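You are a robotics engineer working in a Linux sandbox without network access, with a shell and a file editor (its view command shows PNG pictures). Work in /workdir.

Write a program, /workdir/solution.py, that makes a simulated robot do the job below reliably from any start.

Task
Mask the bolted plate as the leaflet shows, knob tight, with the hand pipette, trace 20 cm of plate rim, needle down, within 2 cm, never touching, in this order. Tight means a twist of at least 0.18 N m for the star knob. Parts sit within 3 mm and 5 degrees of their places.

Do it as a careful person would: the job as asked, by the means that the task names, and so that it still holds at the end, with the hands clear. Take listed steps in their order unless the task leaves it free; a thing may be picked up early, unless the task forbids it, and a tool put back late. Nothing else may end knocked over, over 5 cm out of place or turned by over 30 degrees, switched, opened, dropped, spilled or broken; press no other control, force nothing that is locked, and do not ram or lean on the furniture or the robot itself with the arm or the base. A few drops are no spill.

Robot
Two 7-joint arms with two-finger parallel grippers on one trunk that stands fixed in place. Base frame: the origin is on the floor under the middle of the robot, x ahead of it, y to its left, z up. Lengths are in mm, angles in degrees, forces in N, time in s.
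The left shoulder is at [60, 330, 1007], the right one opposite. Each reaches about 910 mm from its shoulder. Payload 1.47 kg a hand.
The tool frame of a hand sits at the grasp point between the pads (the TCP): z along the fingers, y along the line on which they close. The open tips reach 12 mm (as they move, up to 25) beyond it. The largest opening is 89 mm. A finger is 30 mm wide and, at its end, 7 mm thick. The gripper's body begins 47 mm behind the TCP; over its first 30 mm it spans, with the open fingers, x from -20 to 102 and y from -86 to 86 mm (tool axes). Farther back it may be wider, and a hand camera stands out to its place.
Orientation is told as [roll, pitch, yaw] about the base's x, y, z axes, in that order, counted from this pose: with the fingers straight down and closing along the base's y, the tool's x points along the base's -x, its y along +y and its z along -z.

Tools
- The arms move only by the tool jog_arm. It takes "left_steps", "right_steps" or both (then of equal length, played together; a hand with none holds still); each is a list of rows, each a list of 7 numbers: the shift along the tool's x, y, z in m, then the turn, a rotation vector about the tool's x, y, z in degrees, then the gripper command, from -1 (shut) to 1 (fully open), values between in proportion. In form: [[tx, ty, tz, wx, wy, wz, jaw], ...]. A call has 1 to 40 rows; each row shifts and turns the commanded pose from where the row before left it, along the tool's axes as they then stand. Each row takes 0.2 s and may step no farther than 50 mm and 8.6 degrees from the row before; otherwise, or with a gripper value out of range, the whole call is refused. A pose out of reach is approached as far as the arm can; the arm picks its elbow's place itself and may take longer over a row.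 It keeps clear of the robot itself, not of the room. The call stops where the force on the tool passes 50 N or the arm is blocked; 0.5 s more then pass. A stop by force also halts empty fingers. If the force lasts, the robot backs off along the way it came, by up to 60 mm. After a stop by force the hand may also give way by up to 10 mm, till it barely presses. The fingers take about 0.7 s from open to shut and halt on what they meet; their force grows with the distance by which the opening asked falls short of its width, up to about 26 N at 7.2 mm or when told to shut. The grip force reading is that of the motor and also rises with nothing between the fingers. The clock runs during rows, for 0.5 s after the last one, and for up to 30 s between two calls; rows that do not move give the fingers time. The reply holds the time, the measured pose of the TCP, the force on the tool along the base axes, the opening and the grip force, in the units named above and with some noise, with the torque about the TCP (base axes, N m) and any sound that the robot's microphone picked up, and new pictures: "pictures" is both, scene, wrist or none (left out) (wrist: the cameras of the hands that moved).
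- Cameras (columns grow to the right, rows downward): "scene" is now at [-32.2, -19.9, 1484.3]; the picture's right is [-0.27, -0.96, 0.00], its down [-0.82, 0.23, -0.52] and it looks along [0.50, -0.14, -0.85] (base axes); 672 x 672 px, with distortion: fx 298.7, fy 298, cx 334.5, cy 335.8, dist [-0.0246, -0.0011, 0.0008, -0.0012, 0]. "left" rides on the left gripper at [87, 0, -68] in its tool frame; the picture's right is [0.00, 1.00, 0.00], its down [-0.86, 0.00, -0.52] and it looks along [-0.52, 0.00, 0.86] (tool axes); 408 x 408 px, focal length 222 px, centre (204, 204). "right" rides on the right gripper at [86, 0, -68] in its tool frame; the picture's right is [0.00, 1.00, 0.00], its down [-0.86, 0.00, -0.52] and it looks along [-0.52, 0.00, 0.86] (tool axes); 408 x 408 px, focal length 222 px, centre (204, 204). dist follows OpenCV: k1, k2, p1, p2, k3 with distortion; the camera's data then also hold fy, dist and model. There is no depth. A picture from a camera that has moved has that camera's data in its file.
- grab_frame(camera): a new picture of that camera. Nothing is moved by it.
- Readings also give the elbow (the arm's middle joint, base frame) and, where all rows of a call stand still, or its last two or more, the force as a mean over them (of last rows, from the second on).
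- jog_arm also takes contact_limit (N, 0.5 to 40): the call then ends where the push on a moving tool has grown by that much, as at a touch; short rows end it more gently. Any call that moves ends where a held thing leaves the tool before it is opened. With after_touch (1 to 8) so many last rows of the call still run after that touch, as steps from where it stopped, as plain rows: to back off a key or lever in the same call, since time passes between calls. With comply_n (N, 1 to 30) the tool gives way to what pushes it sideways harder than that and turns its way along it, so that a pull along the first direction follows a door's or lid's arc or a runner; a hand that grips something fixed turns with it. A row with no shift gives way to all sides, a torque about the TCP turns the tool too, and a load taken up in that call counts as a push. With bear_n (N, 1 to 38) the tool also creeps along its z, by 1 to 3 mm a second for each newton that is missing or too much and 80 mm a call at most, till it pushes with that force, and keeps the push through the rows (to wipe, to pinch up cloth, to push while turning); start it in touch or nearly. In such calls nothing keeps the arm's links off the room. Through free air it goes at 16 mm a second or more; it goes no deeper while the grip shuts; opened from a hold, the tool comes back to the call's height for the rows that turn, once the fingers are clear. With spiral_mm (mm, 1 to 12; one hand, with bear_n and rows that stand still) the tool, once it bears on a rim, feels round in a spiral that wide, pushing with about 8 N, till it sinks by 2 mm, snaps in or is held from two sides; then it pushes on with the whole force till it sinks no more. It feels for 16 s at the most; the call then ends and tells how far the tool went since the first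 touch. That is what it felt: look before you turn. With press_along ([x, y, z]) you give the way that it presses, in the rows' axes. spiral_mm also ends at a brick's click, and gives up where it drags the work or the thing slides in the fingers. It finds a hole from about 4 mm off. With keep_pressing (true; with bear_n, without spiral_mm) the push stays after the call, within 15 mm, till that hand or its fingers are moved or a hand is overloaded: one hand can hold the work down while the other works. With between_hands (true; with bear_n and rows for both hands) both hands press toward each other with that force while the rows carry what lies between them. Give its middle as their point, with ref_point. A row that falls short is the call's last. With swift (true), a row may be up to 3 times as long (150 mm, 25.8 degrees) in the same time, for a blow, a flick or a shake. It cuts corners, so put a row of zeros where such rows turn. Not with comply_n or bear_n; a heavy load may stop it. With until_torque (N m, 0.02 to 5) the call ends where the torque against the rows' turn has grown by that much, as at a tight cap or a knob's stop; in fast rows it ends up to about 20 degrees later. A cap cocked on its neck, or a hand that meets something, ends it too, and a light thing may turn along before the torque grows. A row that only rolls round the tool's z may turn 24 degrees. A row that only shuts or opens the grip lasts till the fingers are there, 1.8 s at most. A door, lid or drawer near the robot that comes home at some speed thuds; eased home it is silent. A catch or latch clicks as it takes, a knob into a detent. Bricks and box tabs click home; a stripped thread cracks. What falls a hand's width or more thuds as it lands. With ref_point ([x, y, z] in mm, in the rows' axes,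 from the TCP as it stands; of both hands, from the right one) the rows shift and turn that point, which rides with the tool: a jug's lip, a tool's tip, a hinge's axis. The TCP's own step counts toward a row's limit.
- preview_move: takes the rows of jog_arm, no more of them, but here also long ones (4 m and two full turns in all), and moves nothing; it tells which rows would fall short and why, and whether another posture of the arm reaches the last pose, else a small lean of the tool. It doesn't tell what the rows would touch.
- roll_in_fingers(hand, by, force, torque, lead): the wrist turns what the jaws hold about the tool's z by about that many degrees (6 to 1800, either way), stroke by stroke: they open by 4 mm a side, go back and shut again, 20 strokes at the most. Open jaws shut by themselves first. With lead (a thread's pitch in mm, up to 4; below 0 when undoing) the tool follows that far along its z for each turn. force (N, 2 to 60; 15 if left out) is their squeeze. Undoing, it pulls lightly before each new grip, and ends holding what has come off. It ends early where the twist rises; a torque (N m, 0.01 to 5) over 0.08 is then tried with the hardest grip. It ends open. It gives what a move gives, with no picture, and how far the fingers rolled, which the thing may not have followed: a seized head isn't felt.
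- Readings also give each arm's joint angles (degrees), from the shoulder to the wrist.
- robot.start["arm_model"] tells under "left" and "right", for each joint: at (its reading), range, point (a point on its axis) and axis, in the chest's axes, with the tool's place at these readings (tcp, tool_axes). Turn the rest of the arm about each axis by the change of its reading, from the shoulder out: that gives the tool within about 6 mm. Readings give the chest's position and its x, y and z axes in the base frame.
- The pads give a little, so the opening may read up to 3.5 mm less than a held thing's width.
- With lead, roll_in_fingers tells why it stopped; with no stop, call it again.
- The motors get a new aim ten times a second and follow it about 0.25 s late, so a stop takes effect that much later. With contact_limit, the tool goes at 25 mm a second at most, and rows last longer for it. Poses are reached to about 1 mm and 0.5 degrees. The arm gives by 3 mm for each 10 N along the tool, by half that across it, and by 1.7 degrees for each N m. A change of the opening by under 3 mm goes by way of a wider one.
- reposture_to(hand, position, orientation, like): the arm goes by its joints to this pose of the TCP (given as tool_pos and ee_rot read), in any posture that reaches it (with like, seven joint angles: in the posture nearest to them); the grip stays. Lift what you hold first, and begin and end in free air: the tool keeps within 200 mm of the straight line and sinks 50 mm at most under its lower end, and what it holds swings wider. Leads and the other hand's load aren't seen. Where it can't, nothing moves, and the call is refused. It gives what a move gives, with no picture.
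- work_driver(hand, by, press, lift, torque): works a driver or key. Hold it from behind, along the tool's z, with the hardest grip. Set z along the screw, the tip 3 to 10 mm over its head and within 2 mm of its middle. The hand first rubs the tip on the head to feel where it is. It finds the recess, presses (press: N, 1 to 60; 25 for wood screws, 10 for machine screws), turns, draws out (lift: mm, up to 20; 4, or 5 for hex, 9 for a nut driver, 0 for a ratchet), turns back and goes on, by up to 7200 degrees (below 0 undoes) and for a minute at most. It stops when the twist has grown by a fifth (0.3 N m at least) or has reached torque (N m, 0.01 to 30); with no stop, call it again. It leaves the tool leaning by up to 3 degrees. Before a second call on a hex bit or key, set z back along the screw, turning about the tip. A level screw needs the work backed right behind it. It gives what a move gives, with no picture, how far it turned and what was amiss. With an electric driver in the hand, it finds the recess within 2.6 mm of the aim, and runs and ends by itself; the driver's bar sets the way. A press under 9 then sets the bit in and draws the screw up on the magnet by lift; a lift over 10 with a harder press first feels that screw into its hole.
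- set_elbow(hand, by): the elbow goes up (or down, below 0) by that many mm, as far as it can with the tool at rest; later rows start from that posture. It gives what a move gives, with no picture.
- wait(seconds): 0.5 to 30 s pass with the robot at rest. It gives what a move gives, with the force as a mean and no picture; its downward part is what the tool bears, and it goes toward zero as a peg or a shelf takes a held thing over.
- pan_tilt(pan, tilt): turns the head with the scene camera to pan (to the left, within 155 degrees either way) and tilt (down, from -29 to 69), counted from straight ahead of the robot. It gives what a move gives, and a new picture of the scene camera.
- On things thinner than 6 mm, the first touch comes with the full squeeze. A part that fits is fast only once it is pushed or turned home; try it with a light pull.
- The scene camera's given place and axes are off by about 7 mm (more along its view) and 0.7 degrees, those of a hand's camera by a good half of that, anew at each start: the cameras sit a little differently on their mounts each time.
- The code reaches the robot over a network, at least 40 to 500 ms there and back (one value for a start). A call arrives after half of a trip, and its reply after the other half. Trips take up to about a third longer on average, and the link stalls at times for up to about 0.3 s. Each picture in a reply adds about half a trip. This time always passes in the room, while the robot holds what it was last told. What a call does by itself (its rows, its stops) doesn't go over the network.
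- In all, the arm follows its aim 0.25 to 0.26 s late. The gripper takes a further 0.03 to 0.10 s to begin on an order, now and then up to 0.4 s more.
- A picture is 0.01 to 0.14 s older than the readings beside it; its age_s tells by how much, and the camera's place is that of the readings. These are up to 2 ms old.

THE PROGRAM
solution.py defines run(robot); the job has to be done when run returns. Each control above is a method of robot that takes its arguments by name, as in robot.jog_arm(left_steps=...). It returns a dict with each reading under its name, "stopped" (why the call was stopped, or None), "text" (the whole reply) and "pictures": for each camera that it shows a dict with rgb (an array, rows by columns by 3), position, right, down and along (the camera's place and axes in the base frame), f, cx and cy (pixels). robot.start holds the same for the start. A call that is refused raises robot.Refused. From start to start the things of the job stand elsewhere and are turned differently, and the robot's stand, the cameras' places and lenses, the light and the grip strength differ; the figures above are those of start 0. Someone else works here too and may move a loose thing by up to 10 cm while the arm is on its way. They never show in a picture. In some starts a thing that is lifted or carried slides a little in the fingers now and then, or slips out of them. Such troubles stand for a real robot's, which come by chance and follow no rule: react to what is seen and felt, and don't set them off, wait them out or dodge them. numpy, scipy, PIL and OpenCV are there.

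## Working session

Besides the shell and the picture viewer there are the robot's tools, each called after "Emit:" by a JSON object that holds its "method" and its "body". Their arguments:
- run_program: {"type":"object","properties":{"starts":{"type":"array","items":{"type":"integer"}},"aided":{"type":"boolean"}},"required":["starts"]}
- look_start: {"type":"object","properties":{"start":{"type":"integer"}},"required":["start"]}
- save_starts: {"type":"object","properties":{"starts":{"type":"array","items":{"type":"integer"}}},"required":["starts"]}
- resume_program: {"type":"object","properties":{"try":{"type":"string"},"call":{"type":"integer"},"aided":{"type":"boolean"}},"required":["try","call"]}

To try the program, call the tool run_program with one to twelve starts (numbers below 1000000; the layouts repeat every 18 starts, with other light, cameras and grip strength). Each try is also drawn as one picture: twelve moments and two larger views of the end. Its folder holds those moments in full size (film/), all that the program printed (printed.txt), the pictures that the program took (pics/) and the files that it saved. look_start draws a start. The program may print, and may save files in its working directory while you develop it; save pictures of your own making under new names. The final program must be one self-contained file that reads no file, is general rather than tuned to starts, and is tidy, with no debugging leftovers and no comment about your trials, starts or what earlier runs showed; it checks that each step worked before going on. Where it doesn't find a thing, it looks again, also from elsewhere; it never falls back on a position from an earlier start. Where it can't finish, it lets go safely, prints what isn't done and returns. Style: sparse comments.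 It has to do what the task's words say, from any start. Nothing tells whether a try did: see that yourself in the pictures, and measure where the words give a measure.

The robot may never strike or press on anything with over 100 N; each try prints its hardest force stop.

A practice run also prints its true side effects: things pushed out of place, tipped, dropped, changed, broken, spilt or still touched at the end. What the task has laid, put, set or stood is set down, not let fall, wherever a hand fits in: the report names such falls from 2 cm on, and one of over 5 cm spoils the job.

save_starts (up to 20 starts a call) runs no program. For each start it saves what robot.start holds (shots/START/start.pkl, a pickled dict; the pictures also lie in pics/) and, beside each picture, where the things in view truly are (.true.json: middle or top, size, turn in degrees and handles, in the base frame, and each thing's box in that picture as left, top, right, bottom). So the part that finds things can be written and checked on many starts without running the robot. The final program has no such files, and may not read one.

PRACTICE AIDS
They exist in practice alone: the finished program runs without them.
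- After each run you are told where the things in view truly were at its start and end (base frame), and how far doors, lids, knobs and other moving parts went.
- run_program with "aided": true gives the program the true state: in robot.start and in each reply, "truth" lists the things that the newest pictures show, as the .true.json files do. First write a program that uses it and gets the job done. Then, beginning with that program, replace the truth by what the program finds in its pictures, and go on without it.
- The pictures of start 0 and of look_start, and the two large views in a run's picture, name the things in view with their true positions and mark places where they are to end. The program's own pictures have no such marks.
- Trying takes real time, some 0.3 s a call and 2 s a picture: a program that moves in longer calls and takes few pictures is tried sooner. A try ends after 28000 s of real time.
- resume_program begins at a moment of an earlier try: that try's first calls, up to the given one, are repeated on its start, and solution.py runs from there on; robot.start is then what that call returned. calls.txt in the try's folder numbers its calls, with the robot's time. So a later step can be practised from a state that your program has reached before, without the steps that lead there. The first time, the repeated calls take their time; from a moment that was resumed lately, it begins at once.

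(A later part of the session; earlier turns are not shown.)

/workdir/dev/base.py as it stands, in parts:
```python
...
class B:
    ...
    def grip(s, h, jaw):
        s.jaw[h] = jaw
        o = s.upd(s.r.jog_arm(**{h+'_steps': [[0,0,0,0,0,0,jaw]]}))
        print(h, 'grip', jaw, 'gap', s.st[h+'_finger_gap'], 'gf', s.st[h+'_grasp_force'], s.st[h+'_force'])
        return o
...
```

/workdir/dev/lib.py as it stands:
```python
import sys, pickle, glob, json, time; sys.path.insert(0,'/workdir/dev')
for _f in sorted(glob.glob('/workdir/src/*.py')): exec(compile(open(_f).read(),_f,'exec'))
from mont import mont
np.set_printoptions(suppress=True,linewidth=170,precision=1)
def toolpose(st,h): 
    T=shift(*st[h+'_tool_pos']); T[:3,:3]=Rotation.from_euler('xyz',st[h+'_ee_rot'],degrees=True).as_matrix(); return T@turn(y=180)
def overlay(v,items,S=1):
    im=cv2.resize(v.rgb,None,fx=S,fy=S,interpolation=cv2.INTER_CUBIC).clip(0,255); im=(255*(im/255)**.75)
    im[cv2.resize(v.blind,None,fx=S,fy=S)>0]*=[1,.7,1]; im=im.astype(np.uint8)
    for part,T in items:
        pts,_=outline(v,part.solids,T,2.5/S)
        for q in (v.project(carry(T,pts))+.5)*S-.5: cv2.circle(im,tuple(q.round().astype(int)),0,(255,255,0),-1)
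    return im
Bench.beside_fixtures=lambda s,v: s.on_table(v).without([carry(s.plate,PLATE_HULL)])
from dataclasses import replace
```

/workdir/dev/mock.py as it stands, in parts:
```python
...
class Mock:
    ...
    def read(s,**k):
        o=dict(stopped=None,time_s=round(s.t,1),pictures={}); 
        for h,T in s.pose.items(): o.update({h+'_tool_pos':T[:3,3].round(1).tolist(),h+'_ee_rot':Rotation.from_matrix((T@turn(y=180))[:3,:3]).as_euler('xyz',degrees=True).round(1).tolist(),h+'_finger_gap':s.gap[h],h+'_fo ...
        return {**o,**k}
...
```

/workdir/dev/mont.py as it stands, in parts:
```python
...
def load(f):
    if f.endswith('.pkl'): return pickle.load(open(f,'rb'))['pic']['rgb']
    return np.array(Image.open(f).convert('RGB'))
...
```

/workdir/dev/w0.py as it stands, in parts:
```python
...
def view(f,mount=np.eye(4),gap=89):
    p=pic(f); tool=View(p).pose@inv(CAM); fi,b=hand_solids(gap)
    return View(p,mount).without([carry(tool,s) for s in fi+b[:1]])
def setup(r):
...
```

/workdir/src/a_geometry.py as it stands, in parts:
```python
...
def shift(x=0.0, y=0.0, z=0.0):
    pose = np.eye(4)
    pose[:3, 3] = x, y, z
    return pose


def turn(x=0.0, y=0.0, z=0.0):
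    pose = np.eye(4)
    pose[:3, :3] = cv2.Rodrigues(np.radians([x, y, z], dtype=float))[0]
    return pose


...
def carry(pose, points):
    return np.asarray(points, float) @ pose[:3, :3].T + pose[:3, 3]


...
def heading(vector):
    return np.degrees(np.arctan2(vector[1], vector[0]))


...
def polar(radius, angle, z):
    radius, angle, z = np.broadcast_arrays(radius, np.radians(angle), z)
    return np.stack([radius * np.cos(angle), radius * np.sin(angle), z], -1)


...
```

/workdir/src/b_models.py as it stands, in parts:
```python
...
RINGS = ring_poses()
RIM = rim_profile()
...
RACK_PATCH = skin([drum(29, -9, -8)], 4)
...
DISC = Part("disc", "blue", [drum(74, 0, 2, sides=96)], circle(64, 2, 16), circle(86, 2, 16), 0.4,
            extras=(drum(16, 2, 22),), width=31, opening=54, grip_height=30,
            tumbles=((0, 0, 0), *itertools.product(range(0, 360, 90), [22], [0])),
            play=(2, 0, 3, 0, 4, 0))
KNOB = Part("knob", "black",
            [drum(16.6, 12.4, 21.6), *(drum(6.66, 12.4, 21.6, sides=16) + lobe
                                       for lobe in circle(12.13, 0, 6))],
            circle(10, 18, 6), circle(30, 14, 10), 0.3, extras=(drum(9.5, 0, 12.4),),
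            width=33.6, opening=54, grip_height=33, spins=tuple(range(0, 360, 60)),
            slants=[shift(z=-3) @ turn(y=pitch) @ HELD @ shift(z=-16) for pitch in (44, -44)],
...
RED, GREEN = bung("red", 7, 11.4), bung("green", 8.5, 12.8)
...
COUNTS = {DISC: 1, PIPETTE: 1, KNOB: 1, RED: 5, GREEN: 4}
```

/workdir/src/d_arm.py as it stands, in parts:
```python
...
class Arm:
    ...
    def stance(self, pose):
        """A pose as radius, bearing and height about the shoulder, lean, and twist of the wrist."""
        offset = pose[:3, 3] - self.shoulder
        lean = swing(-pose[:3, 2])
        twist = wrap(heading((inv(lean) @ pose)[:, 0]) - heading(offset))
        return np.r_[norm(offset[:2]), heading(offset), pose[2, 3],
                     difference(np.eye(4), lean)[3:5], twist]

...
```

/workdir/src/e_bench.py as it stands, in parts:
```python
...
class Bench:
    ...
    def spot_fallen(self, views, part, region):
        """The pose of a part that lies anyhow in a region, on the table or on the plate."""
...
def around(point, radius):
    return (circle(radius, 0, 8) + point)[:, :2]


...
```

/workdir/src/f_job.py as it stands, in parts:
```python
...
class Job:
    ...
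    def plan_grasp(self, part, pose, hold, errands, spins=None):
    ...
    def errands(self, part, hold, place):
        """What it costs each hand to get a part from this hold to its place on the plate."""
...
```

```bash
cd /workdir; cat dev/w0.py dev/mock.py dev/w12.py dev/mont.py; ls runs/033_start519 runs/033_start519/pics/*.png | tr '\n' ' ' | sed 's#runs/033_start519/pics/##g'; cut -c1-150 runs/033_start519/calls.txt | sed -n '150,215p'
```

```text
import os; os.environ['OMP_NUM_THREADS']=os.environ['OPENBLAS_NUM_THREADS']='1'
exec(open('/workdir/dev/lib.py').read()); cv2.setNumThreads(1)
def pic(f):
    d=json.load(open(f[:-3]+'json')); d['rgb']=cv2.imread(f)[...,::-1].copy(); return d
CAM=shift(86.5,0,-68); CAM[:3,:3]=np.transpose([[0,1,0],[-.8559,0,-.5171],[-.5171,0,.8559]])
def view(f,mount=np.eye(4),gap=89):
    p=pic(f); tool=View(p).pose@inv(CAM); fi,b=hand_solids(gap)
    return View(p,mount).without([carry(tool,s) for s in fi+b[:1]])
def setup(r):
    fs=sorted(glob.glob(r+'/pics/*.png'))[3:]
    B=Bench(); sv=View(pic([f for f in fs if 'scene' in f][0])); B.find_fixtures(sv); rough=B.plate; M={}
    for h in ('left','right'):
        vs=[view(f) for f in fs if f.endswith(h+'.png')][:5]
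        fit=max((fit_outline(vs,PLATE,p,(10,10,3,0,0,4),(4,4,4,.5,.5,.5),reaches=(12,8,5,3,2)) for p in [B.plate]+search(vs[:1],PLATE,B.height,around(B.plate[:3,3],70),1)),key=lambda f:f.borne)
        B.plate=fit.pose; M[h]=fit.mount
    mount = inv(sv.pose) @ B.plate @ inv(rough) @ sv.pose
    M['scene']= mount @ fit_outline([View(sv.picture, mount)], PLATE, B.plate,(0,) * 6, (8, 8, 15, 0.7, 0.7, 0.7), (3, 2)).mount
    v=View(sv.picture,M['scene']); B.find_furniture(v); B.notice(v,B.top)
    return B,M
import sys, os; os.chdir('/workdir'); 
exec(open('/workdir/dev/lib.py').read()); exec(open('/workdir/dev/wrap.py').read())
class Mock:
    class Refused(Exception): pass
    def __init__(s,start,seed=0):
        s.rng=np.random.default_rng(seed); d=pickle.load(open(f'shots/{start%18}/start.pkl','rb')); s.d=d
        tr=json.load(open(f'shots/{start%18}/pics/000_scene.true.json'))['things']; s.things=[]; s.leaf=shift(*{3:(825,79)}.get(start%18,(660,-116)),740)
        for t in tr:
            P=shift(*t['centre'][:2],740)@turn(z=t['yaw']+90); n=t['name']
            if 'disc' in n: s.things.append([DISC,P])
            if 'knob' in n: s.things.append([KNOB,P])
            if 'bung' in n: s.things.append([RED if t['size'][0]<24.5 else GREEN,P@shift(z=16)])
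            if 'pipette' in n: s.things.append([PIPETTE,P@shift(48.5,0,17)])
            if 'plate' in n: s.plate=P
            if 'rack' in n: s.rack=P
            if 'leaflet' in n: s.leaf=P@shift(x=-96)
        dx,dy,dr=eval(os.environ.get('STAND','0,0,0')); M=shift(413+dx,-150+dy)@turn(z=dr)@shift(-413,150)
        s.plate,s.rack,s.leaf=M@s.plate,M@s.rack,M@s.leaf; s.things=[[a,M@P] for a,P in s.things]
        s.pose={h:toolpose(d,h) for h in ('left','right')}; s.gap=dict(left=89.,right=89.); s.held={}; s.t=0; s.rolled=0
        s.err={h:step(s.rng.normal(size=6)*[2,2,2,.2,.2,.2]) for h in ('left','right','scene')}
        s.start={**d,**s.read()}; s.low=99; s.hook=lambda m,h:None; s.cloud=cKDTree(np.vstack([carry(s.plate,PLATE_CLOUD)]+([carry(s.leaf,EASEL_CLOUD)] if s.leaf is not None else [])))
    def read(s,**k):
        o=dict(stopped=None,time_s=round(s.t,1),pictures={}); 
        for h,T in s.pose.items(): o.update({h+'_tool_pos':T[:3,3].round(1).tolist(),h+'_ee_rot':Rotation.from_matrix((T@turn(y=180))[:3,:3]).as_euler('xyz',degrees=True).round(1).tolist(),h+'_finger_gap':s.gap[h],h+'_force':[0,0,0],h+'_torque':[0,0,0],h+'_joint angles':[0]*7})
        return {**o,**k}
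    def floor(s,part,P):
        L=inv(s.plate)@P
        if part is DISC and norm(L[:2,3])<8: return L[2,3]-DISC_SEAT,None
        if part is KNOB and norm(L[:2,3])<8: return L[2,3]-THREAD_START,None
        if part in (RED,GREEN):
            for r in RINGS:
                q=(inv(r)@L)[:3,3]
                if norm(q[:2])<8 and abs(q[2])<20: return (q[2],'snap') if norm(q[:2])<2 else (q[2]-10,None)
        return carry(P,part.cloud)[:,2].min()-740,None
    def jog_arm(s,left_steps=None,right_steps=None,contact_limit=None,**k):
        h='left' if left_steps else 'right'; rows=left_steps or right_steps; assert len(rows)<=40
        s.t+=1
        for r in rows:
            assert norm(r[:3])<=.05 and norm(r[3:6])<=8.6 and abs(r[6])<=1,r
            s.t+=.2; s.pose[h]=T=s.pose[h]@step(np.r_[np.multiply(r[:3],1000),r[3:6]]); g=(r[6]+1)*44.5
            if h in s.held:
                th,G=s.held[h]; th[1]=T@G
                if g>th[0].width: del s.held[h]; s.gap[h]=g
                elif contact_limit:
                    z,snd=s.floor(*th)
                    if z<0 and r[2]>0: s.pose[h]=T@shift(z=z); th[1]=s.pose[h]@G; return s.read(stopped='the force on the tool changed',heard=snd)
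            else:
                s.gap[h]=g
                for th in s.things:
                    G=inv(T)@th[1]
                    if g<th[0].width and abs(G[0,3])<14 and abs(G[1,3])<9 and 0<G[2,3]<45: G[1,3]=0; s.held[h]=(th,G); s.gap[h]=th[0].width
            c=clearance(s.cloud,carry(T,hand_clouds(round(s.gap[h]))[1])); s.low=min(s.low,c)
            if s.hook(s,h): return s.read(stopped='a held thing left the tool')
        return s.read()
    def roll_in_fingers(s,hand,by,**k):
        if hand in s.held: s.knob=s.held.pop(hand)[0]
        d=min(by,2250-s.rolled); s.rolled+=d; s.pose[hand]=s.pose[hand]@shift(z=d/360*1.25); s.knob[1]=shift(z=-d/360*1.25)@s.knob[1]; s.gap[hand]=50
        return s.read(stopped='the twist at the wrist rose to the torque asked for' if d<by else None,**{'fingers rolled':d})
    def reposture_to(s,hand,position,orientation,like):
        s.pose[hand]=toolpose({hand+'_tool_pos':position,hand+'_ee_rot':orientation},hand)
        if hand in s.held: s.held[hand][0][1]=s.pose[hand]@s.held[hand][1]
        return s.read()
    def set_elbow(s,**k): return s.read()
    def wait(s,**k): return s.read()
    def pan_tilt(s,**k): return s.grab_frame('scene')
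    def grab_frame(s,camera):
        p=dict(s.d['pictures'][camera])
        if camera!='scene':
            C=shift(87,0,-68); C[:3,:3]=np.transpose([[0,1,0],[-.856,0,-.517],[-.517,0,.856]]); C=s.pose[camera]@C
            p.update(position=C[:3,3],right=C[:3,0],down=C[:3,1],along=C[:3,2])
        v=View(p,s.err[camera]); n=len(p['rgb']); im=np.full((n*2,n*2,3),(130,122,118),np.uint8)
        def fill(pts,col): cv2.fillConvexPoly(im,cv2.convexHull((((v.project(pts)+.5)*2-.5).clip(-9000,9000)*16).round().astype(np.int32)),col,shift=4)
        fill(carry(s.plate,grid(np.linspace(-215,470,20),np.linspace(-640,640,30),[0])),(90,130,105))
        if s.leaf is not None: fill(carry(s.leaf@BOARD,grid([0],(-210,210),(0,297))),(190,188,185))
        fill(carry(s.rack,grid((-72,72),(-72,72),(0,16))),(180,178,175))
        COL=dict(blue=(50,100,200),black=(35,35,38),red=(170,40,40),green=(30,140,60))
        def draw(ths):
            for part,P in ths:
                for x in part.extras: fill(carry(P,x),(200,200,200) if part is PIPETTE else COL[part.colour])
                for x in part.solids: fill(carry(P,x),COL[part.colour])
        draw([t for t in s.things if t[1][2,3]<762]); fill(carry(s.plate,rim(np.arange(0,360,5))),(140,140,142))
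        for x in PLATE.solids: fill(carry(s.plate,x),(190,145,50))
        draw(sorted([t for t in s.things if t[1][2,3]>=762],key=lambda t:t[1][2,3]))
        if camera!='scene':
            for x in hand_solids(s.gap[camera])[0]: fill(carry(s.pose[camera],x),(20,20,20))
        p['rgb']=cv2.GaussianBlur(cv2.resize(im,(n,n),interpolation=cv2.INTER_AREA),(0,0),.6)
        tr=[dict(name=a.name,centre=carry(P,_MID[a.name.split()[-1]]),tilt=0,foot_top_z=[0,0]) for a,P in s.things]
        return s.read(pictures={camera:p},truth=tr)
if __name__=='__main__':
    for st in map(int,sys.argv[1:]):
        os.chdir('/workdir'); m=Mock(st,st); D=f'/tmp/mock{st}_'+os.environ.get('STAND',''); os.makedirs(D,exist_ok=True); os.chdir(D)
        try: run(m)
        except Trouble as e: print('TROUBLE',e)
        print(st,os.environ.get('STAND',''),'lowest clearance',round(m.low,1))
import os; os.environ['OMP_NUM_THREADS']=os.environ['OPENBLAS_NUM_THREADS']='1'
src=open('/workdir/dev/mock.py').read().split("if __name__")[0]; exec(src)
def note(*a): pass
def one(a):
    m=Mock(6,6); job=Job(m); B=job.bench; B.plate=m.plate; B.leaflet=m.leaf
    for arm in job.arms: arm.plate=m.plate
    part=KNOB; B.loose={p:[P for q,P in m.things if q is p] for p in COUNTS}; B.loose[DISC]=[]
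    place=STUD@shift(z=KNOB_SEAT); holds=part.holds+part.makeshifts; E=[job.errands(part,h,place) for h in holds]; out=''
    for depth in (-20,-12,-5,3,10,18,25):
        row=[]
        for yaw in (0,20,40):
            P=m.plate@shift(*polar(RIM(a)[0]-depth,a,0))@turn(z=yaw); B.loose[part]=[P]
            c=[job.plan_grasp(part,P,h,e).cost for h,e in zip(holds,E)]
            row.append(f'{min(c):4.0f}/{np.argmin(c):<2}')
        out+=f'angle {a} depth {depth:3} {P[:2,3].round()} '+' '.join(row)+'\n'
    return out
from multiprocessing import Pool
with Pool(2) as P: print(*P.map(one,(-105,-115,-122,-130)))
import sys, pickle, glob, numpy as np, cv2
from PIL import Image
def load(f):
    if f.endswith('.pkl'): return pickle.load(open(f,'rb'))['pic']['rgb']
    return np.array(Image.open(f).convert('RGB'))
def mont(ims, cols, scale=1, out='dev/o.png', labels=None):
    ims=[cv2.resize(np.ascontiguousarray(i),None,fx=scale,fy=scale,interpolation=cv2.INTER_CUBIC if scale>1 else cv2.INTER_AREA) for i in ims]
    h=max(i.shape[0] for i in ims); w=max(i.shape[1] for i in ims)
    W=np.zeros((h*((len(ims)+cols-1)//cols),w*cols,3),np.uint8)
    for k,i in enumerate(ims):
        if labels: cv2.putText(i,str(labels[k]),(3,14),0,0.5,(255,255,0),1)
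        W[k//cols*h:k//cols*h+i.shape[0],k%cols*w:k%cols*w+i.shape[1]]=i
    Image.fromarray(W).save(out)
if __name__=='__main__':
    cols=int(sys.argv[1]); sc=float(sys.argv[2]); r=sys.argv[3]=='r'
    fs=sys.argv[4:]
    mont([load(f)[::-1,::-1] if r else load(f) for f in fs],cols,sc,labels=[f.split('/')[-1][:-4] for f in fs])
000_left.png 000_right.png 000_scene.png 006_scene.png 011_left.png 015_left.png 017_left.png 020_left.png 022_left.png 029_right.png 033_right.png 035_right.png 039_right.png 042_right.png 048_left.png 051_left.png 059_left.png 067_left.png 072_right.png 075_right.png 078_right.png 084_right.png 097_right.png 099_right.png 102_right.png 108_right.png 115_right.png 118_right.png 121_right.png 126_right.png 134_right.png 136_right.png 139_right.png 145_right.png 156_right.png 159_right.png 162_right.png 167_right.png 175_right.png 177_right.png 180_right.png 188_right.png 190_right.png 192_right.png 194_scene.png 196_right.png 198_right.png 201_right.png 205_right.png 207_right.png 209_right.png 211_right.png 213_right.png 216_right.png 218_right.png 220_right.png 222_right.png 225_right.png 227_right.png 229_right.png 231_right.png 233_right.png 235_right.png 238_right.png 240_right.png 242_right.png 244_right.png 246_right.png 248_right.png 251_right.png 253_right.png 255_right.png 257_right.png 259_right.png 261_right.png  runs/033_start519: calls.txt film film.png pics printed.txt solution.py 150 445.9 s jog_arm
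151 448.5 s jog_arm
152 448.7 s grab_frame
153 449.8 s jog_arm
154 450.9 s jog_arm
155 453.1 s jog_arm
156 456.6 s jog_arm
157 460.6 s jog_arm
158 462.0 s jog_arm
159 462.2 s grab_frame
160 466.2 s jog_arm
161 466.3 s grab_frame
162 470.3 s jog_arm
163 470.5 s grab_frame
164 481.0 s jog_arm
165 481.1 s grab_frame
166 490.3 s jog_arm
167 490.5 s grab_frame
168 494.5 s jog_arm
169 494.6 s grab_frame
170 496.0 s set_elbow
171 499.9 s jog_arm
172 500.1 s grab_frame
173 505.4 s set_elbow
174 511.9 s jog_arm
175 512.0 s grab_frame
176 516.0 s jog_arm
177 516.2 s grab_frame
178 520.1 s jog_arm
179 520.3 s grab_frame
180 532.4 s jog_arm
181 532.6 s grab_frame
182 536.6 s jog_arm
183 536.7 s grab_frame
184 540.7 s jog_arm
185 540.8 s grab_frame
186 551.5 s jog_arm
187 551.7 s grab_frame
188 555.7 s jog_arm
189 555.8 s grab_frame
190 559.8 s jog_arm
191 560.0 s grab_frame
192 572.3 s jog_arm
193 572.5 s grab_frame
194 576.5 s jog_arm
195 576.6 s grab_frame
196 580.6 s jog_arm
197 580.7 s grab_frame
198 591.5 s jog_arm
199 591.6 s grab_frame
200 595.6 s jog_arm
201 595.8 s grab_frame
202 599.8 s jog_arm
203 599.9 s grab_frame
204 612.4 s jog_arm
205 612.5 s grab_frame
206 616.5 s jog_arm
207 616.7 s grab_frame
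208 620.6 s jog_arm
209 620.8 s grab_frame
210 631.8 s jog_arm
211 632.0 s grab_frame
212 636.0 s jog_arm
213 636.1 s grab_frame
214 640.1 s jog_arm
215 640.2 s grab_frame
```

```bash
cd /workdir; P=runs/033_start519/pics; python3 dev/mont.py 4 1 n $P/{177,180,188,190,192,196,198,201,205,207,209,211}_right.png; cp dev/o.png dev/o1.png; cat src/c_vision.py | head -150; cat dev/build.sh
```

```text
# Vision

Fit = namedtuple("Fit", "pose borne mount")


class View:
    """A picture with its camera, corrected by what is known of the camera's mount."""

    def __init__(self, picture, mount=np.eye(4)):
        self.picture, self.mount = picture, mount
        self.rgb = picture["rgb"].astype(np.float32)
        told = shift(*picture["position"])
        told[:3, :3] = np.transpose([picture[axis] for axis in ("right", "down", "along")])
        self.pose = told @ mount
        self.focal = np.array([picture["f"], picture.get("fy", picture["f"])])
        self.centre = np.array([picture["cx"], picture["cy"]]) - 0.5
        self.dist = np.array(picture.get("dist", np.zeros(5)), float)
        self.blind = np.zeros(self.rgb.shape[:2], np.float32)

    def covered(self, solid):
        pixels = self.project(solid).clip(-9000, 9000).round().astype(np.int32)
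        return cv2.fillConvexPoly(np.zeros_like(self.blind), cv2.convexHull(pixels), 1.0)

    def without(self, solids, beyond=None):
        """The same view, blind where the solids cover it, and beyond one more."""
        view = View(self.picture, self.mount)
        masks = [self.blind, *map(self.covered, solids)]
        view.blind = np.max(masks if beyond is None else masks + [1 - self.covered(beyond)], 0)
        return view

    def project(self, points, nudge=np.eye(4)):
        local = carry(inv(self.pose @ nudge), points)
        x, y = (local[..., i] / np.maximum(local[..., 2], 5.0) for i in (0, 1))
        k1, k2, p1, p2, k3 = self.dist
        r = np.minimum(x * x + y * y, 3.0)
        gain = 1 + r * (k1 + r * (k2 + r * k3))
        bent = (x * gain + 2 * p1 * x * y + p2 * (r + 2 * x * x),
                y * gain + 2 * p2 * x * y + p1 * (r + 2 * y * y))
        return np.stack(bent, -1) * self.focal + self.centre

    def shows(self, pixels):
        inside = ((pixels > 3) & (pixels < np.array(self.blind.shape[::-1]) - 4)).all(-1)
        return inside & (sample(self.blind, pixels) < 0.01)

    def tone(self, colour):
        tone = self.rgb @ np.array(TONES[colour], np.float32)
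        if "black" in colour:  # lettering and glints are closed over
            return cv2.morphologyEx(tone, cv2.MORPH_CLOSE, np.ones((5, 5)))
        return tone

    def purity(self, colour):
        """Like tone, but its contrasts do not depend on the light."""
        if colour != "black" or self.blind.all():
            return np.log(self.rgb + 12) @ np.array(TONES[colour], np.float32)
        darkness = -np.log(self.rgb.max(-1) + 12)
        darkness = np.clip(darkness - np.median(darkness[self.blind == 0]), -0.4, 0.7)
        green = cv2.blur(self.purity("green"), (3, 3))  # the table stays green in the shade
        return darkness * np.clip(1 - 7.5 * (green - 0.05), 0.4, 1)

    def share(self, pose, points):
        return self.shows(self.project(carry(pose, points))).mean()

    def contrast(self, colour, pose, inside, around):
        """How much more of a colour some points show than others; 0 if either are mostly hidden."""
        if min(self.share(pose, inside), self.share(pose, around)) < 0.4:
            return 0.0
        purity = self.purity(colour)
        places = [self.project(carry(pose, points)) for points in (inside, around)]
        inner, outer = (np.median(sample(purity, pixels[self.shows(pixels)])) for pixels in places)
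        return inner - outer


def sample(image, pixels):
    return map_coordinates(image, [pixels[..., 1], pixels[..., 0]], order=1, mode="nearest")


def lattice(corners, cell, pad=0):
    low, span = np.min(corners, 0), np.ptp(corners, 0)
    axes = [low[i] + cell * np.arange(-pad, int(span[i] / cell) + pad + 1) for i in (0, 1)]
    return np.stack(np.meshgrid(*axes, [0.0], indexing="ij"), -1)[:, :, 0]


def within(polygon, points):
    faces = ConvexHull(np.asarray(polygon)[:, :2]).equations
    return (points[..., :2] @ faces[:, :2].T + faces[:, 2] < 1e-6).all(-1)


def search(views, part, floor, region, count, purities=None):
    """The level poses in a convex region at which a part's colour stands out, the best first.

    floor is the height at which it rests, or a function that tells it for each place.
    """
    size = norm(part.around, axis=1).max()
    cell = np.clip(size / 50, 3, 8)
    pad = int(size / cell) + 2
    wide = lattice(region, cell, pad)
    wide[..., 2] = floor(wide) if callable(floor) else floor
    plan = wide[pad:-pad, pad:-pad]
    rows, columns = plan.shape[:2]
    purities = [cv2.GaussianBlur(purity, (0, 0), 0.8)
                for purity in purities or [view.purity(part.colour) for view in views]]

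    @lru_cache(None)
    def layer(z):
        total = 0
        for view, purity in zip(views, purities):
            pixels = view.project(wide + [0, 0, z])
            seen = view.shows(pixels)
            total += np.float32([sample(purity, pixels) * seen, seen]) / len(views)
        return total

    def mean(probes):
        total = np.zeros((2, rows, columns), np.float32)
        for x, y, z in probes:
            i, j = pad + round(x / cell), pad + round(y / cell)
            total += layer(2 * cell * round(z / cell / 2))[:, i:i + rows, j:j + columns]
        return total[0] / np.maximum(total[1], 1), total[1] / len(probes)

    best, yaws = np.zeros((2, rows, columns))
    for yaw in part.yaws:
        (inner, seen), (outer, framed) = (mean(carry(turn(z=yaw), probes))
                                          for probes in (part.inside, part.around))
        share = np.minimum(seen, framed)
        score = (inner - outer) * np.sqrt(share) * (share > 0.3)
        yaws[score > best] = yaw
        best = np.maximum(best, score)
    best *= within(region, plan)
    poses = []
    while len(poses) < count and best.max() > part.contrast:
        peak = np.unravel_index(best.argmax(), best.shape)
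        poses.append(shift(*plan[peak]) @ turn(z=yaws[peak]))
        best[norm((plan - plan[peak])[..., :2], axis=-1) < 0.6 * size + 10] = 0
    return poses


def inset(polygon, margin):
    centre, sides, angle = cv2.minAreaRect(np.float32(polygon))
    return cv2.boxPoints((centre, np.subtract(sides, 2 * margin), angle)).astype(float)


def tabletop(view, plate):
    """How much each pixel looks like the green table round the plate, from 0 to 1."""
    hues = cv2.blur(np.dstack([view.purity("green"), view.purity("blue")]), (3, 3))
    grey, around = (np.transpose([sample(hues[..., i], view.project(carry(plate, points)))
                                  for i in (0, 1)])
                    for points in (circle(70, 30, 40), circle(330, 0, 90)))
    table = np.median(around[np.argsort(around[:, 0])[-40:]], 0)
    tolerance = 0.5 * norm(table - np.median(grey, 0))
    return np.exp(-(norm(hues - table, axis=-1) / tolerance) ** 4).astype(np.float32)

cd /workdir; if [ "$1" = final ]; then cat src/*.py | grep -v "# DEV$" > solution.py; else cat src/*.py dev/wrap.py $1 > solution.py; fi; python3 -c "import solution"; rm -rf __pycache__
```

View /workdir/dev/o1.png

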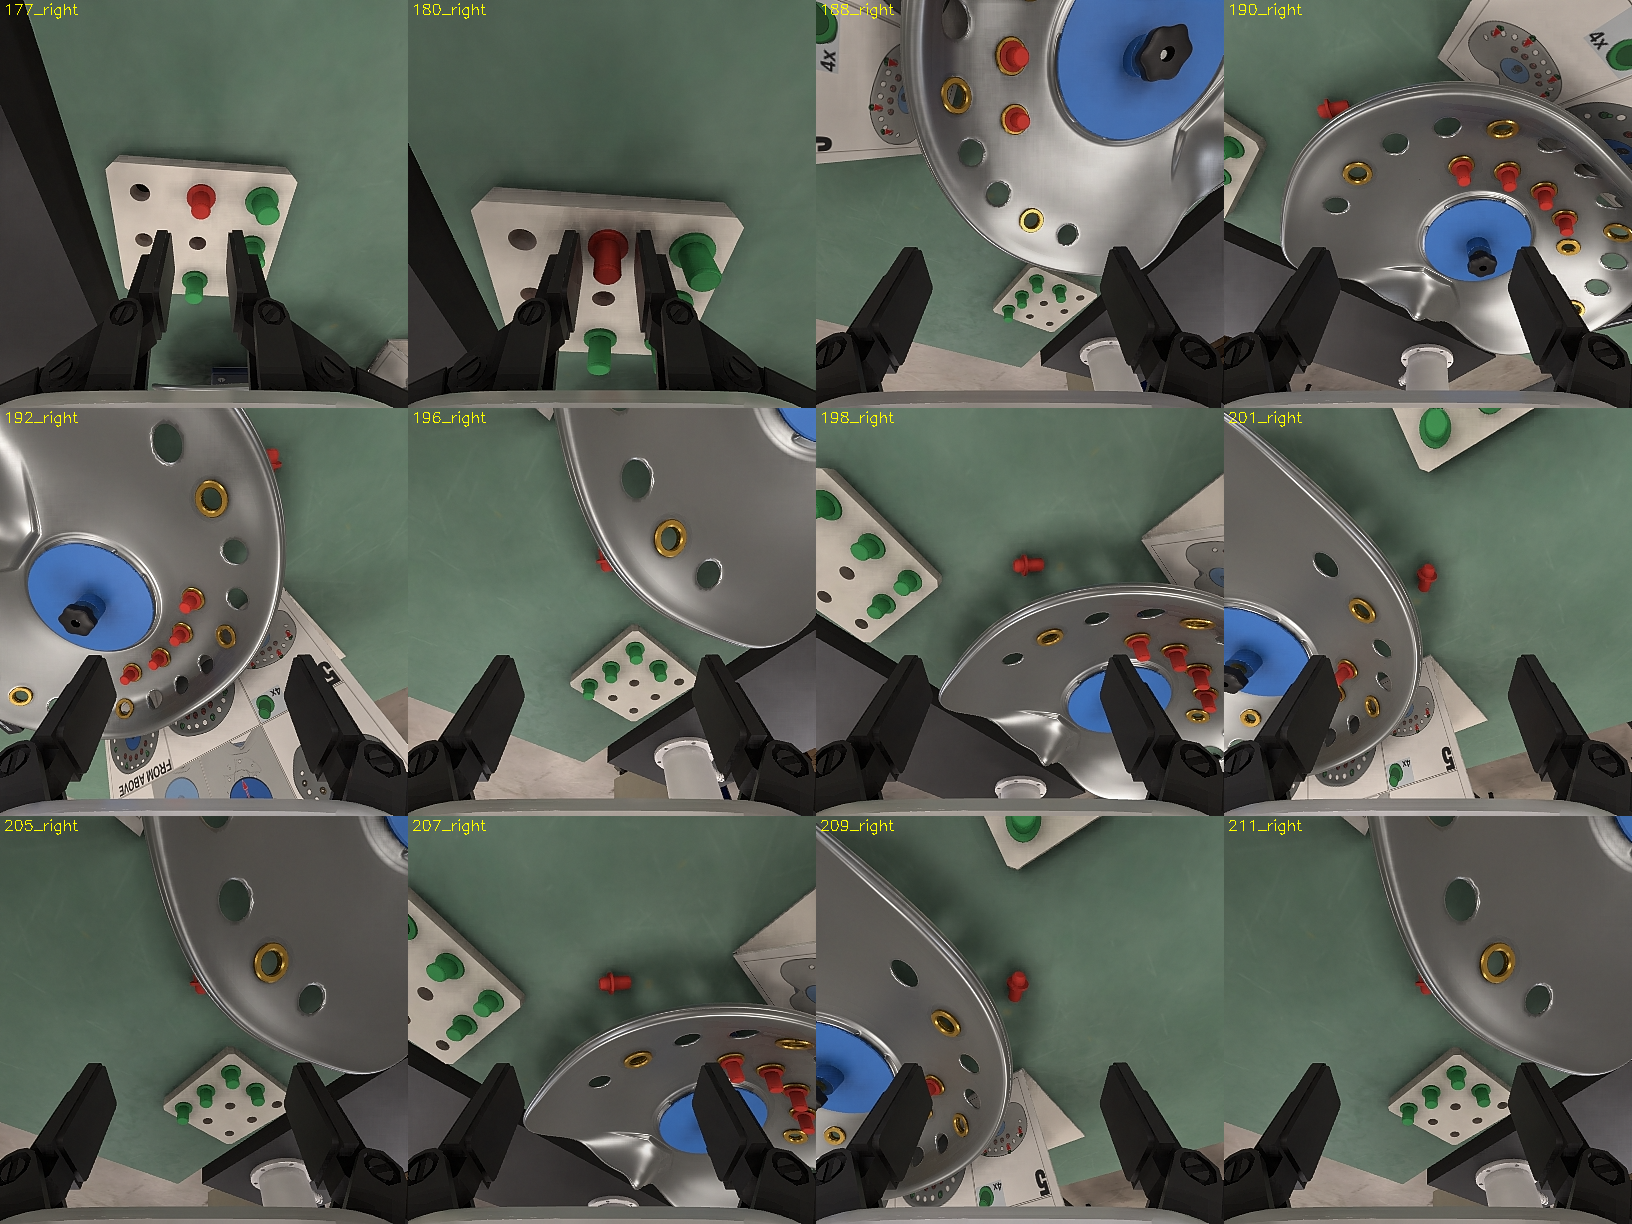

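View /workdir/runs/033_start519/pics/194_scene.png

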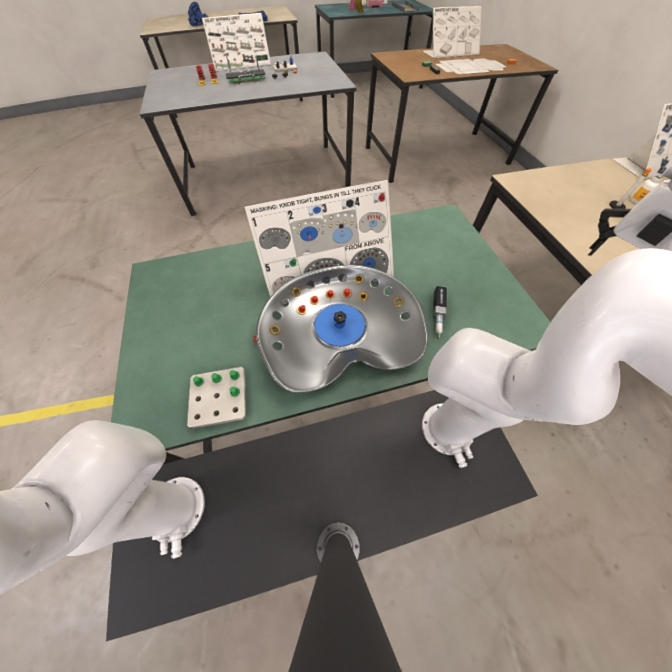

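```bash
cd /workdir; cat dev/lib.py | head -20; cat > dev/y1.py <<'E'
exec(open('/workdir/dev/w0.py').read())
def note(*a): pass
r='runs/033_start519'
B,M=setup(r)
print(B.plate[:3,3],heading(B.plate[:,0]))
vs=[view(f'{r}/pics/{n}_right.png',M['right']) for n in (205,207,209)]
reds=B.loose[RED]; B.rack=[carry(p,RACK_PATCH) for p in B.loose[RED]+B.loose[GREEN]]
orig={p:B.loose[p][0] for p in (DISC,KNOB,RED) if B.loose[p]}
B.loose[RED]=[];B.loose[DISC]=[];B.loose[KNOB]=[]
P=B.spot_fallen(vs,RED,around(np.array([451,92,750.]),40))
print(P.round(2))
L=inv(B.plate)@P; print('radius',norm(L[:2,3]),'rim',RIM(heading(L[:3,3])))
pickle.dump((B.plate,B.leaflet,B.rack,{p.name:v for p,v in B.loose.items()},{p.name:v for p,v in orig.items()},P),open('dev/519.pkl','wb'))
E
python3 dev/y1.py
cat > dev/y2.py <<'E'
import os; os.environ['OMP_NUM_THREADS']=os.environ['OPENBLAS_NUM_THREADS']='1'
src=open('/workdir/dev/mock.py').read().split("if __name__")[0]; exec(src)
def note(*a): pass
m=Mock(519,6); job=Job(m); B=job.bench
B.plate,B.leaflet,B.rack,lo,og,P=pickle.load(open('dev/519.pkl','rb'))
B.loose={p:lo[p.name] for p in COUNTS}; job.origins={p:og[p.name] for p in COUNTS if p.name in og}
for arm in job.arms: arm.plate=B.plate
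part=RED
for i,h in enumerate(part.holds+part.makeshifts):
    e=job.errands(part,h,RINGS[4]); pl=job.plan_grasp(part,P,h,{a:0 for a in job.arms})
    print(i,h.grip[:3,2].round(2),[round(v,1) for v in e.values()],round(pl.cost,1),pl.arm and pl.arm.side, pl.arm and pl.arm.stance(pl.pose).round())
E
python3 dev/y2.py
```

```text
import sys, pickle, glob, json, time; sys.path.insert(0,'/workdir/dev')
for _f in sorted(glob.glob('/workdir/src/*.py')): exec(compile(open(_f).read(),_f,'exec'))
from mont import mont
np.set_printoptions(suppress=True,linewidth=170,precision=1)
def toolpose(st,h): 
    T=shift(*st[h+'_tool_pos']); T[:3,:3]=Rotation.from_euler('xyz',st[h+'_ee_rot'],degrees=True).as_matrix(); return T@turn(y=180)
def overlay(v,items,S=1):
    im=cv2.resize(v.rgb,None,fx=S,fy=S,interpolation=cv2.INTER_CUBIC).clip(0,255); im=(255*(im/255)**.75)
    im[cv2.resize(v.blind,None,fx=S,fy=S)>0]*=[1,.7,1]; im=im.astype(np.uint8)
    for part,T in items:
        pts,_=outline(v,part.solids,T,2.5/S)
        for q in (v.project(carry(T,pts))+.5)*S-.5: cv2.circle(im,tuple(q.round().astype(int)),0,(255,255,0),-1)
    return im
Bench.beside_fixtures=lambda s,v: s.on_table(v).without([carry(s.plate,PLATE_HULL)])
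from dataclasses import replace
[ 413.7 -150.   739.6] 0.1181262872139548
[[ -0.    0.7   0.7 446.7]
 [  0.3   0.7  -0.7  96.6]
 [ -0.9   0.2  -0.2 751.7]
 [  0.    0.    0.    1. ]]
radius 248.80021616309617 rim [233.7  76.1]
0 [ 0. -0. -1.] [np.float64(2.1), np.float64(1.8)] inf None None
1 [-0.3 -0.  -0.9] [np.float64(3.4), np.float64(1.2)] inf None None
2 [ 0.3 -0.  -0.9] [np.float64(1.2), np.float64(1.6)] inf None None
3 [0. 0. 1.] [np.float64(0.5), np.float64(10.1)] inf None None
4 [0.6 0.  0.8] [np.float64(0.5), np.float64(10.1)] inf None None
5 [0.9 0.  0.5] [np.float64(0.5), np.float64(10.1)] inf None None
6 [1.  0.  0.2] [np.float64(0.5), np.float64(10.1)] inf left [442. -31. 772.  -2.   3. -13.]
7 [1. 0. 0.] [np.float64(0.5), np.float64(10.1)] inf left [448. -31. 774.   8.  13. -13.]
8 [ 1.   0.  -0.2] [20.0, 20.0] inf left [458. -31. 773.  17.  23. -13.]
9 [ 0.9  0.  -0.5] [20.0, 20.0] inf None None
10 [ 0. -1.  0.] [20.0, 20.0] inf None None
11 [-0.6  0.   0.8] [np.float64(0.5), np.float64(10.1)] inf None None
12 [-0.9  0.   0.5] [np.float64(0.5), np.float64(10.1)] inf None None
13 [-1.   0.   0.2] [np.float64(0.5), np.float64(10.1)] inf left [441. -31. 772.   8.  -7. 164.]
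14 [-1.  0.  0.] [np.float64(0.5), np.float64(10.1)] inf left [447. -32. 775.  18.   2. 166.]
15 [-1.   0.  -0.2] [20.0, 20.0] inf left [458. -31. 773.  17.  23. 167.]
16 [-0.9  0.  -0.5] [20.0, 20.0] inf None None
17 [0. 1. 0.] [20.0, 20.0] inf None None
```

```bash
cd /workdir; cat > dev/y3.py <<'E'
import os; os.environ['OMP_NUM_THREADS']=os.environ['OPENBLAS_NUM_THREADS']='1'
src=open('/workdir/dev/mock.py').read().split("if __name__")[0]; exec(src)
def note(*a): pass
m=Mock(519,6); job=Job(m); B=job.bench
B.plate,B.leaflet,B.rack,lo,og,P=pickle.load(open('dev/519.pkl','rb'))
B.loose={p:lo[p.name] for p in COUNTS}; job.origins={p:og[p.name] for p in COUNTS if p.name in og}
for arm in job.arms: arm.plate=B.plate
part=RED; holds=part.holds+part.makeshifts; E=[job.errands(part,h,RINGS[4]) for h in holds]
def one(a):
    out=''
    for depth in (-50,-35,-20,-10,0,15,30,45):
        row=[]
        for yaw in range(0,360,30):
            P=B.plate@shift(*polar(RIM(a)[0]-depth,a,11.3))@turn(z=a+yaw)@turn(y=104)
            c=[job.plan_grasp(part,P,h,e).cost for h,e in zip(holds,E)]
            s=f'{np.argmin(c):2}' if min(c)<np.inf else ' .'
            if min(c)==np.inf and hasattr(job,'plan_drag') and job.plan_drag(part,P).cost<np.inf: s=' D'
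            row.append(s)
        out+=f'angle {a} depth {depth:3} '+' '.join(row)+'\n'
    return out
from multiprocessing import Pool
with Pool(2) as P: print(*P.map(one,(60,85,120,150,-60,-120)),sep='')
E
time python3 dev/y3.py; cat dev/x4.py dev/x8.py; cat dev/wrap.py dev/sub.py
```

```text
angle 60 depth -50  7 15 16  .  .  .  6  .  .  .  . 14
angle 60 depth -35  8 16  .  .  .  .  .  .  .  .  .  .
angle 60 depth -20 16 16  .  .  .  .  .  .  .  .  .  .
angle 60 depth -10 16 16  .  .  .  .  .  .  .  .  .  .
angle 60 depth   0  .  .  .  .  .  .  .  .  .  .  .  .
angle 60 depth  15  .  .  .  .  .  .  .  .  .  .  .  .
angle 60 depth  30  .  .  .  .  .  .  .  .  .  .  .  .
angle 60 depth  45  .  .  .  .  .  .  .  .  .  .  .  .
angle 85 depth -50 14 14 16  .  . 13  6  .  .  .  8  7
angle 85 depth -35 14 15  .  .  .  .  6  .  .  . 16 14
angle 85 depth -20 14  8  .  .  .  .  .  .  .  .  .  8
angle 85 depth -10 15 16  .  .  .  .  .  .  .  .  . 16
angle 85 depth   0 16 16  .  .  .  .  .  .  .  .  . 16
angle 85 depth  15 16  .  .  .  .  .  .  .  .  .  .  .
angle 85 depth  30  .  .  .  .  .  .  .  .  .  .  .  .
angle 85 depth  45  .  .  .  .  .  .  .  .  .  .  .  .
angle 120 depth -50 13 13 15  .  .  6  6  6  .  . 15 14
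angle 120 depth -35 14 14 16  .  .  .  6  6  .  . 16 14
angle 120 depth -20 14 16  .  .  .  .  .  .  .  .  .  8
angle 120 depth -10  8 16  .  .  .  .  .  .  .  .  .  8
angle 120 depth   0 16  .  .  .  .  .  .  .  .  .  . 16
angle 120 depth  15 16  .  .  .  .  .  .  .  .  .  .  .
angle 120 depth  30  .  .  .  .  .  .  .  .  .  .  .  .
angle 120 depth  45  .  .  .  .  .  .  .  .  .  .  .  .
angle 150 depth -50 14 13  7  7  7  6  6  6 13 13 13 14
angle 150 depth -35  8 14  8  .  .  .  6  6 13  .  .  .
angle 150 depth -20  . 15  .  .  .  .  .  6  .  .  .  .
angle 150 depth -10  .  .  .  .  .  .  .  .  .  .  .  .
angle 150 depth   0  .  .  .  .  .  .  .  .  .  .  .  .
angle 150 depth  15  .  .  .  .  .  .  .  .  .  .  .  .
angle 150 depth  30  .  .  .  .  .  .  .  .  .  .  .  .
angle 150 depth  45  .  .  .  .  .  .  .  .  .  .  .  .
angle -60 depth -50  7  7  .  .  .  . 13 13  .  . 16  8
angle -60 depth -35 15  .  .  .  .  .  .  .  .  .  .  8
angle -60 depth -20  .  .  .  .  .  .  .  .  .  .  . 16
angle -60 depth -10  8  .  .  .  .  .  .  .  .  .  . 16
angle -60 depth   0  .  .  .  .  .  .  .  .  .  .  .  .
angle -60 depth  15  .  .  .  .  .  .  .  .  .  .  .  .
angle -60 depth  30  .  .  .  .  .  .  .  .  .  .  .  .
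angle -60 depth  45  .  .  .  .  .  .  .  .  .  .  .  .
angle -120 depth -50  6  7  8  .  .  6  6 13  .  .  .  .
angle -120 depth -35 15  7 16  .  .  6  6  .  .  .  .  .
angle -120 depth -20 14  8  .  .  .  .  .  .  .  .  .  .
angle -120 depth -10 15 16  .  .  .  .  .  .  .  .  .  .
angle -120 depth   0 16 16  .  .  .  .  .  .  .  .  .  .
angle -120 depth  15 16  .  .  .  .  .  .  .  .  .  .  .
angle -120 depth  30  .  .  .  .  .  .  .  .  .  .  .  .
angle -120 depth  45  .  .  .  .  .  .  .  .  .  .  .  .


def _run(robot):
    job = Job(robot); rng = np.random.default_rng(int(robot.start['left_tool_pos'][0] * 10))
    pending = {}
    lift = Job.lift
    def lift2(self, arm):
        lift(self, arm)
        if arm.load in pending:
            part = arm.load; share, place = pending.pop(part); a = arm.pose
            goal = arm.plate @ place @ shift(z=80) @ inv(arm.grip)
            s0, s1 = arm.stance(a), arm.stance(goal); s = s0 + (s1 - s0) * share; s[3:] = s0[3:]
            s[2] = max(s0[2] + 15 + 40 * share, 880 * (share > .3)); job.travel(arm, arm.pose_at(s))
            arm.opening = min(arm.gap + 25, 89); arm.jog([[1, 0, 0, 0, 0, 0]] * 4); note('DROP', part.name, share, arm.pose[:3, 3])
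            arm.set_opening(0.0)
    Job.lift = lift2
    def attempt(action, part=None, share=None, place=None):
        if share is not None: pending[part] = (share, place)
        try: job.persevere(action, 4); note('STEP OK', part and part.name)
        except Trouble as e:
            note('STEP FAILED', e); job.strays.clear()
            with suppress(Trouble): job.empty_hands()
    job.survey()
    attempt(job.fit_disc, DISC)
    attempt(job.fit_knob, KNOB, rng.choice([.02, .15, .5, .8]), STUD @ shift(z=KNOB_SEAT))
    for n, share in ((0, rng.uniform(.55, .95)), (1, rng.uniform(.3, .95)), (5, rng.uniform(.55, .95))):
        part = RED if n < 5 else GREEN
        attempt(partial(job.fit_bung, part, RINGS[n]), part, share, RINGS[n])
    job.finish()

def _run(robot):
    job = Job(robot); rng = np.random.default_rng(int(robot.start['left_tool_pos'][0] * 10))
    job.persevere(job.survey, 3); B = job.bench
    job.persevere(job.fit_disc, 3); note('STEP OK disc')
    job.locate(KNOB); old = B.loose[KNOB][0]; arm = job.arms[1]
    hold = [h for h in KNOB.makeshifts if upright(h.grip)]
    best = None
    for _ in range(60):
        a, depth = rng.uniform(-128, -108), rng.uniform(-6, 14)
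        P = arm.plate @ shift(*polar(RIM(a)[0] - depth, a, 0)) @ turn(z=rng.uniform(0, 60))
        if clearance(B.obstacles(but=old), carry(P, KNOB.cloud)) < 12: continue
        B.loose[KNOB] = []
        opts = [(job.plan_grasp(KNOB, P, h, {arm: 0}), h) for h in hold]; B.loose[KNOB] = [old]
        plan, h = min(opts, key=lambda o: o[0].cost); first = job.plan_grasp(KNOB, old, h, {arm: 0})
        if plan.cost < 40 and first.cost < np.inf: best = plan; break
    if best:
        note('PLACING', round(a), round(depth), P[:3, 3])
        arm.opening = h.opening; job.travel(arm, first.pose @ shift(z=-HOVER))
        if job.grasp(arm, KNOB, old, first.pose, h):
            job.lift(arm); out = shift(*polar(70, a, 8))
            job.travel(arm, shift(z=60) @ out @ best.pose); arm.move(out @ best.pose, shift(z=5) @ best.pose, stride=8)
            arm.follow([shift(z=-3) @ best.pose], 1.5, contact_limit=4); arm.release(); arm.back_off(90)
            B.loose[KNOB] = [old]; job.park(arm); note('PLACED')
    for action in (job.fit_knob, job.trace, job.return_pipette):
        job.persevere(action, 3); note('STEP OK', action.__name__)
    job.finish()


# ---- development wrapper ----
import pickle as _pickle, time as _time
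np.set_printoptions(suppress=True, linewidth=200, precision=1)
_run = run
class _Proxy:
    def __init__(s, r): s.r = r; s.start = r.start; s.Refused = r.Refused; s.n = 0; s.st = dict(r.start); s.log = open('log.txt', 'w'); s.truth = None
    def __getattr__(s, name):
        def f(**k):
            o = getattr(s.r, name)(**k); s.st.update(o)
            if name == 'grab_frame':
                c = k['camera']; s.truth = o.get('truth')
                _pickle.dump(dict(pic=o['pictures'][c], truth=o.get('truth'), st={a: b for a, b in s.st.items() if a not in ('pictures', 'truth', 'text')}), open(f'v_{s.n:03d}_{c}.pkl', 'wb'))
                print('PIC', s.n, c, file=s.log); s.n += 1
            else:
                h = k.get('hand') or ('left' if 'left_steps' in k else 'right')
                rows = k.get(h + '_steps', [])
                print(name, h[0], len(rows), {a: b for a, b in k.items() if 'steps' not in a and a != 'hand'} or '', 't', s.st['time_s'], s.st[h + '_tool_pos'], s.st[h + '_ee_rot'], 'F', s.st[h + '_force'], 'gap', s.st[h + '_finger_gap'], 'q', [round(q) for q in s.st[h + '_joint angles']], o.get('heard') or '', o.get('stopped') or '', file=s.log)
            s.log.flush()
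            return o
        return f
def run(robot):
    global PROXY
    PROXY = _Proxy(robot); t = _time.process_time()
    try: _run(PROXY)
    except Trouble as e: print('TROUBLE', e)
    finally: print('cpu', round(_time.process_time() - t), 'sim', PROXY.st['time_s'], 'pics', PROXY.n)
def note(*a):
    print(f"[{PROXY.n}]", *a, file=PROXY.log); PROXY.log.flush()
def _true(part, near):
    t = [t for t in PROXY.truth or [] if part.name.split()[-1] in t['name']]
    return min(t, key=lambda t: norm(t['centre'] - near)) if t else None
_MID = dict(disc=[0, 0, 11], knob=[0, 0, 11.5], bung=[0, 0, 6], pipette=[-48.5, 0, 0])
def check(tag, part, pose, *a):
    c = carry(pose, _MID[part.name.split()[-1]]); t = _true(part, c)
    note(' ', tag, part.name, c, t and f"err {c - t['centre']}", *[round(x, 1) for x in a])
def held(arm, fit):
    m = _MID[arm.load.name.split()[-1]]; c = carry(arm.pose @ arm.grip, m); t = _true(arm.load, c)
    d = difference(arm.pose @ arm.grip, fit.pose)
    if arm.load is PIPETTE and t and t['tilt'] < 30:
        e = carry(arm.plate, rim(np.arange(0, 360, 0.25), 1.3)); tip = carry(fit.pose, NEEDLE_TIP); k = norm(e - tip, axis=1).argmin()
        note('   needle', tip, 'to edge', tip - e[k], 'true foot', t['foot_top_z'][0])
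    note('  gauge', d[[0, 2, 4]], round(fit.borne, 2), 'gap', arm.gap, t and f"true {(arm.pose @ arm.grip)[:3, :3].T @ (t['centre'] - c)} tilt {t['tilt']} vs {np.degrees(np.arccos(np.clip((arm.pose @ arm.grip)[2, 2 if arm.load is not PIPETTE else 0], -1, 1))):.1f}")
def sub(f,a,b):
    f='/workdir/src/'+f if '/' not in f else f
    s=open(f).read(); assert s.count(a)==1,(f,a[:60],s.count(a)); open(f,'w').write(s.replace(a,b))
def cut(f,a,z,b):
    """replace from a up to (not including) z"""
    f='/workdir/src/'+f if '/' not in f else f
    s=open(f).read(); assert s.count(a)==1,(f,a[:60],s.count(a)); i=s.index(a); j=s.index(z,i+1) if z else len(s); open(f,'w').write(s[:i]+b+s[j:])
real	0m38.549s
user	1m12.836s
sys	0m0.105s
```

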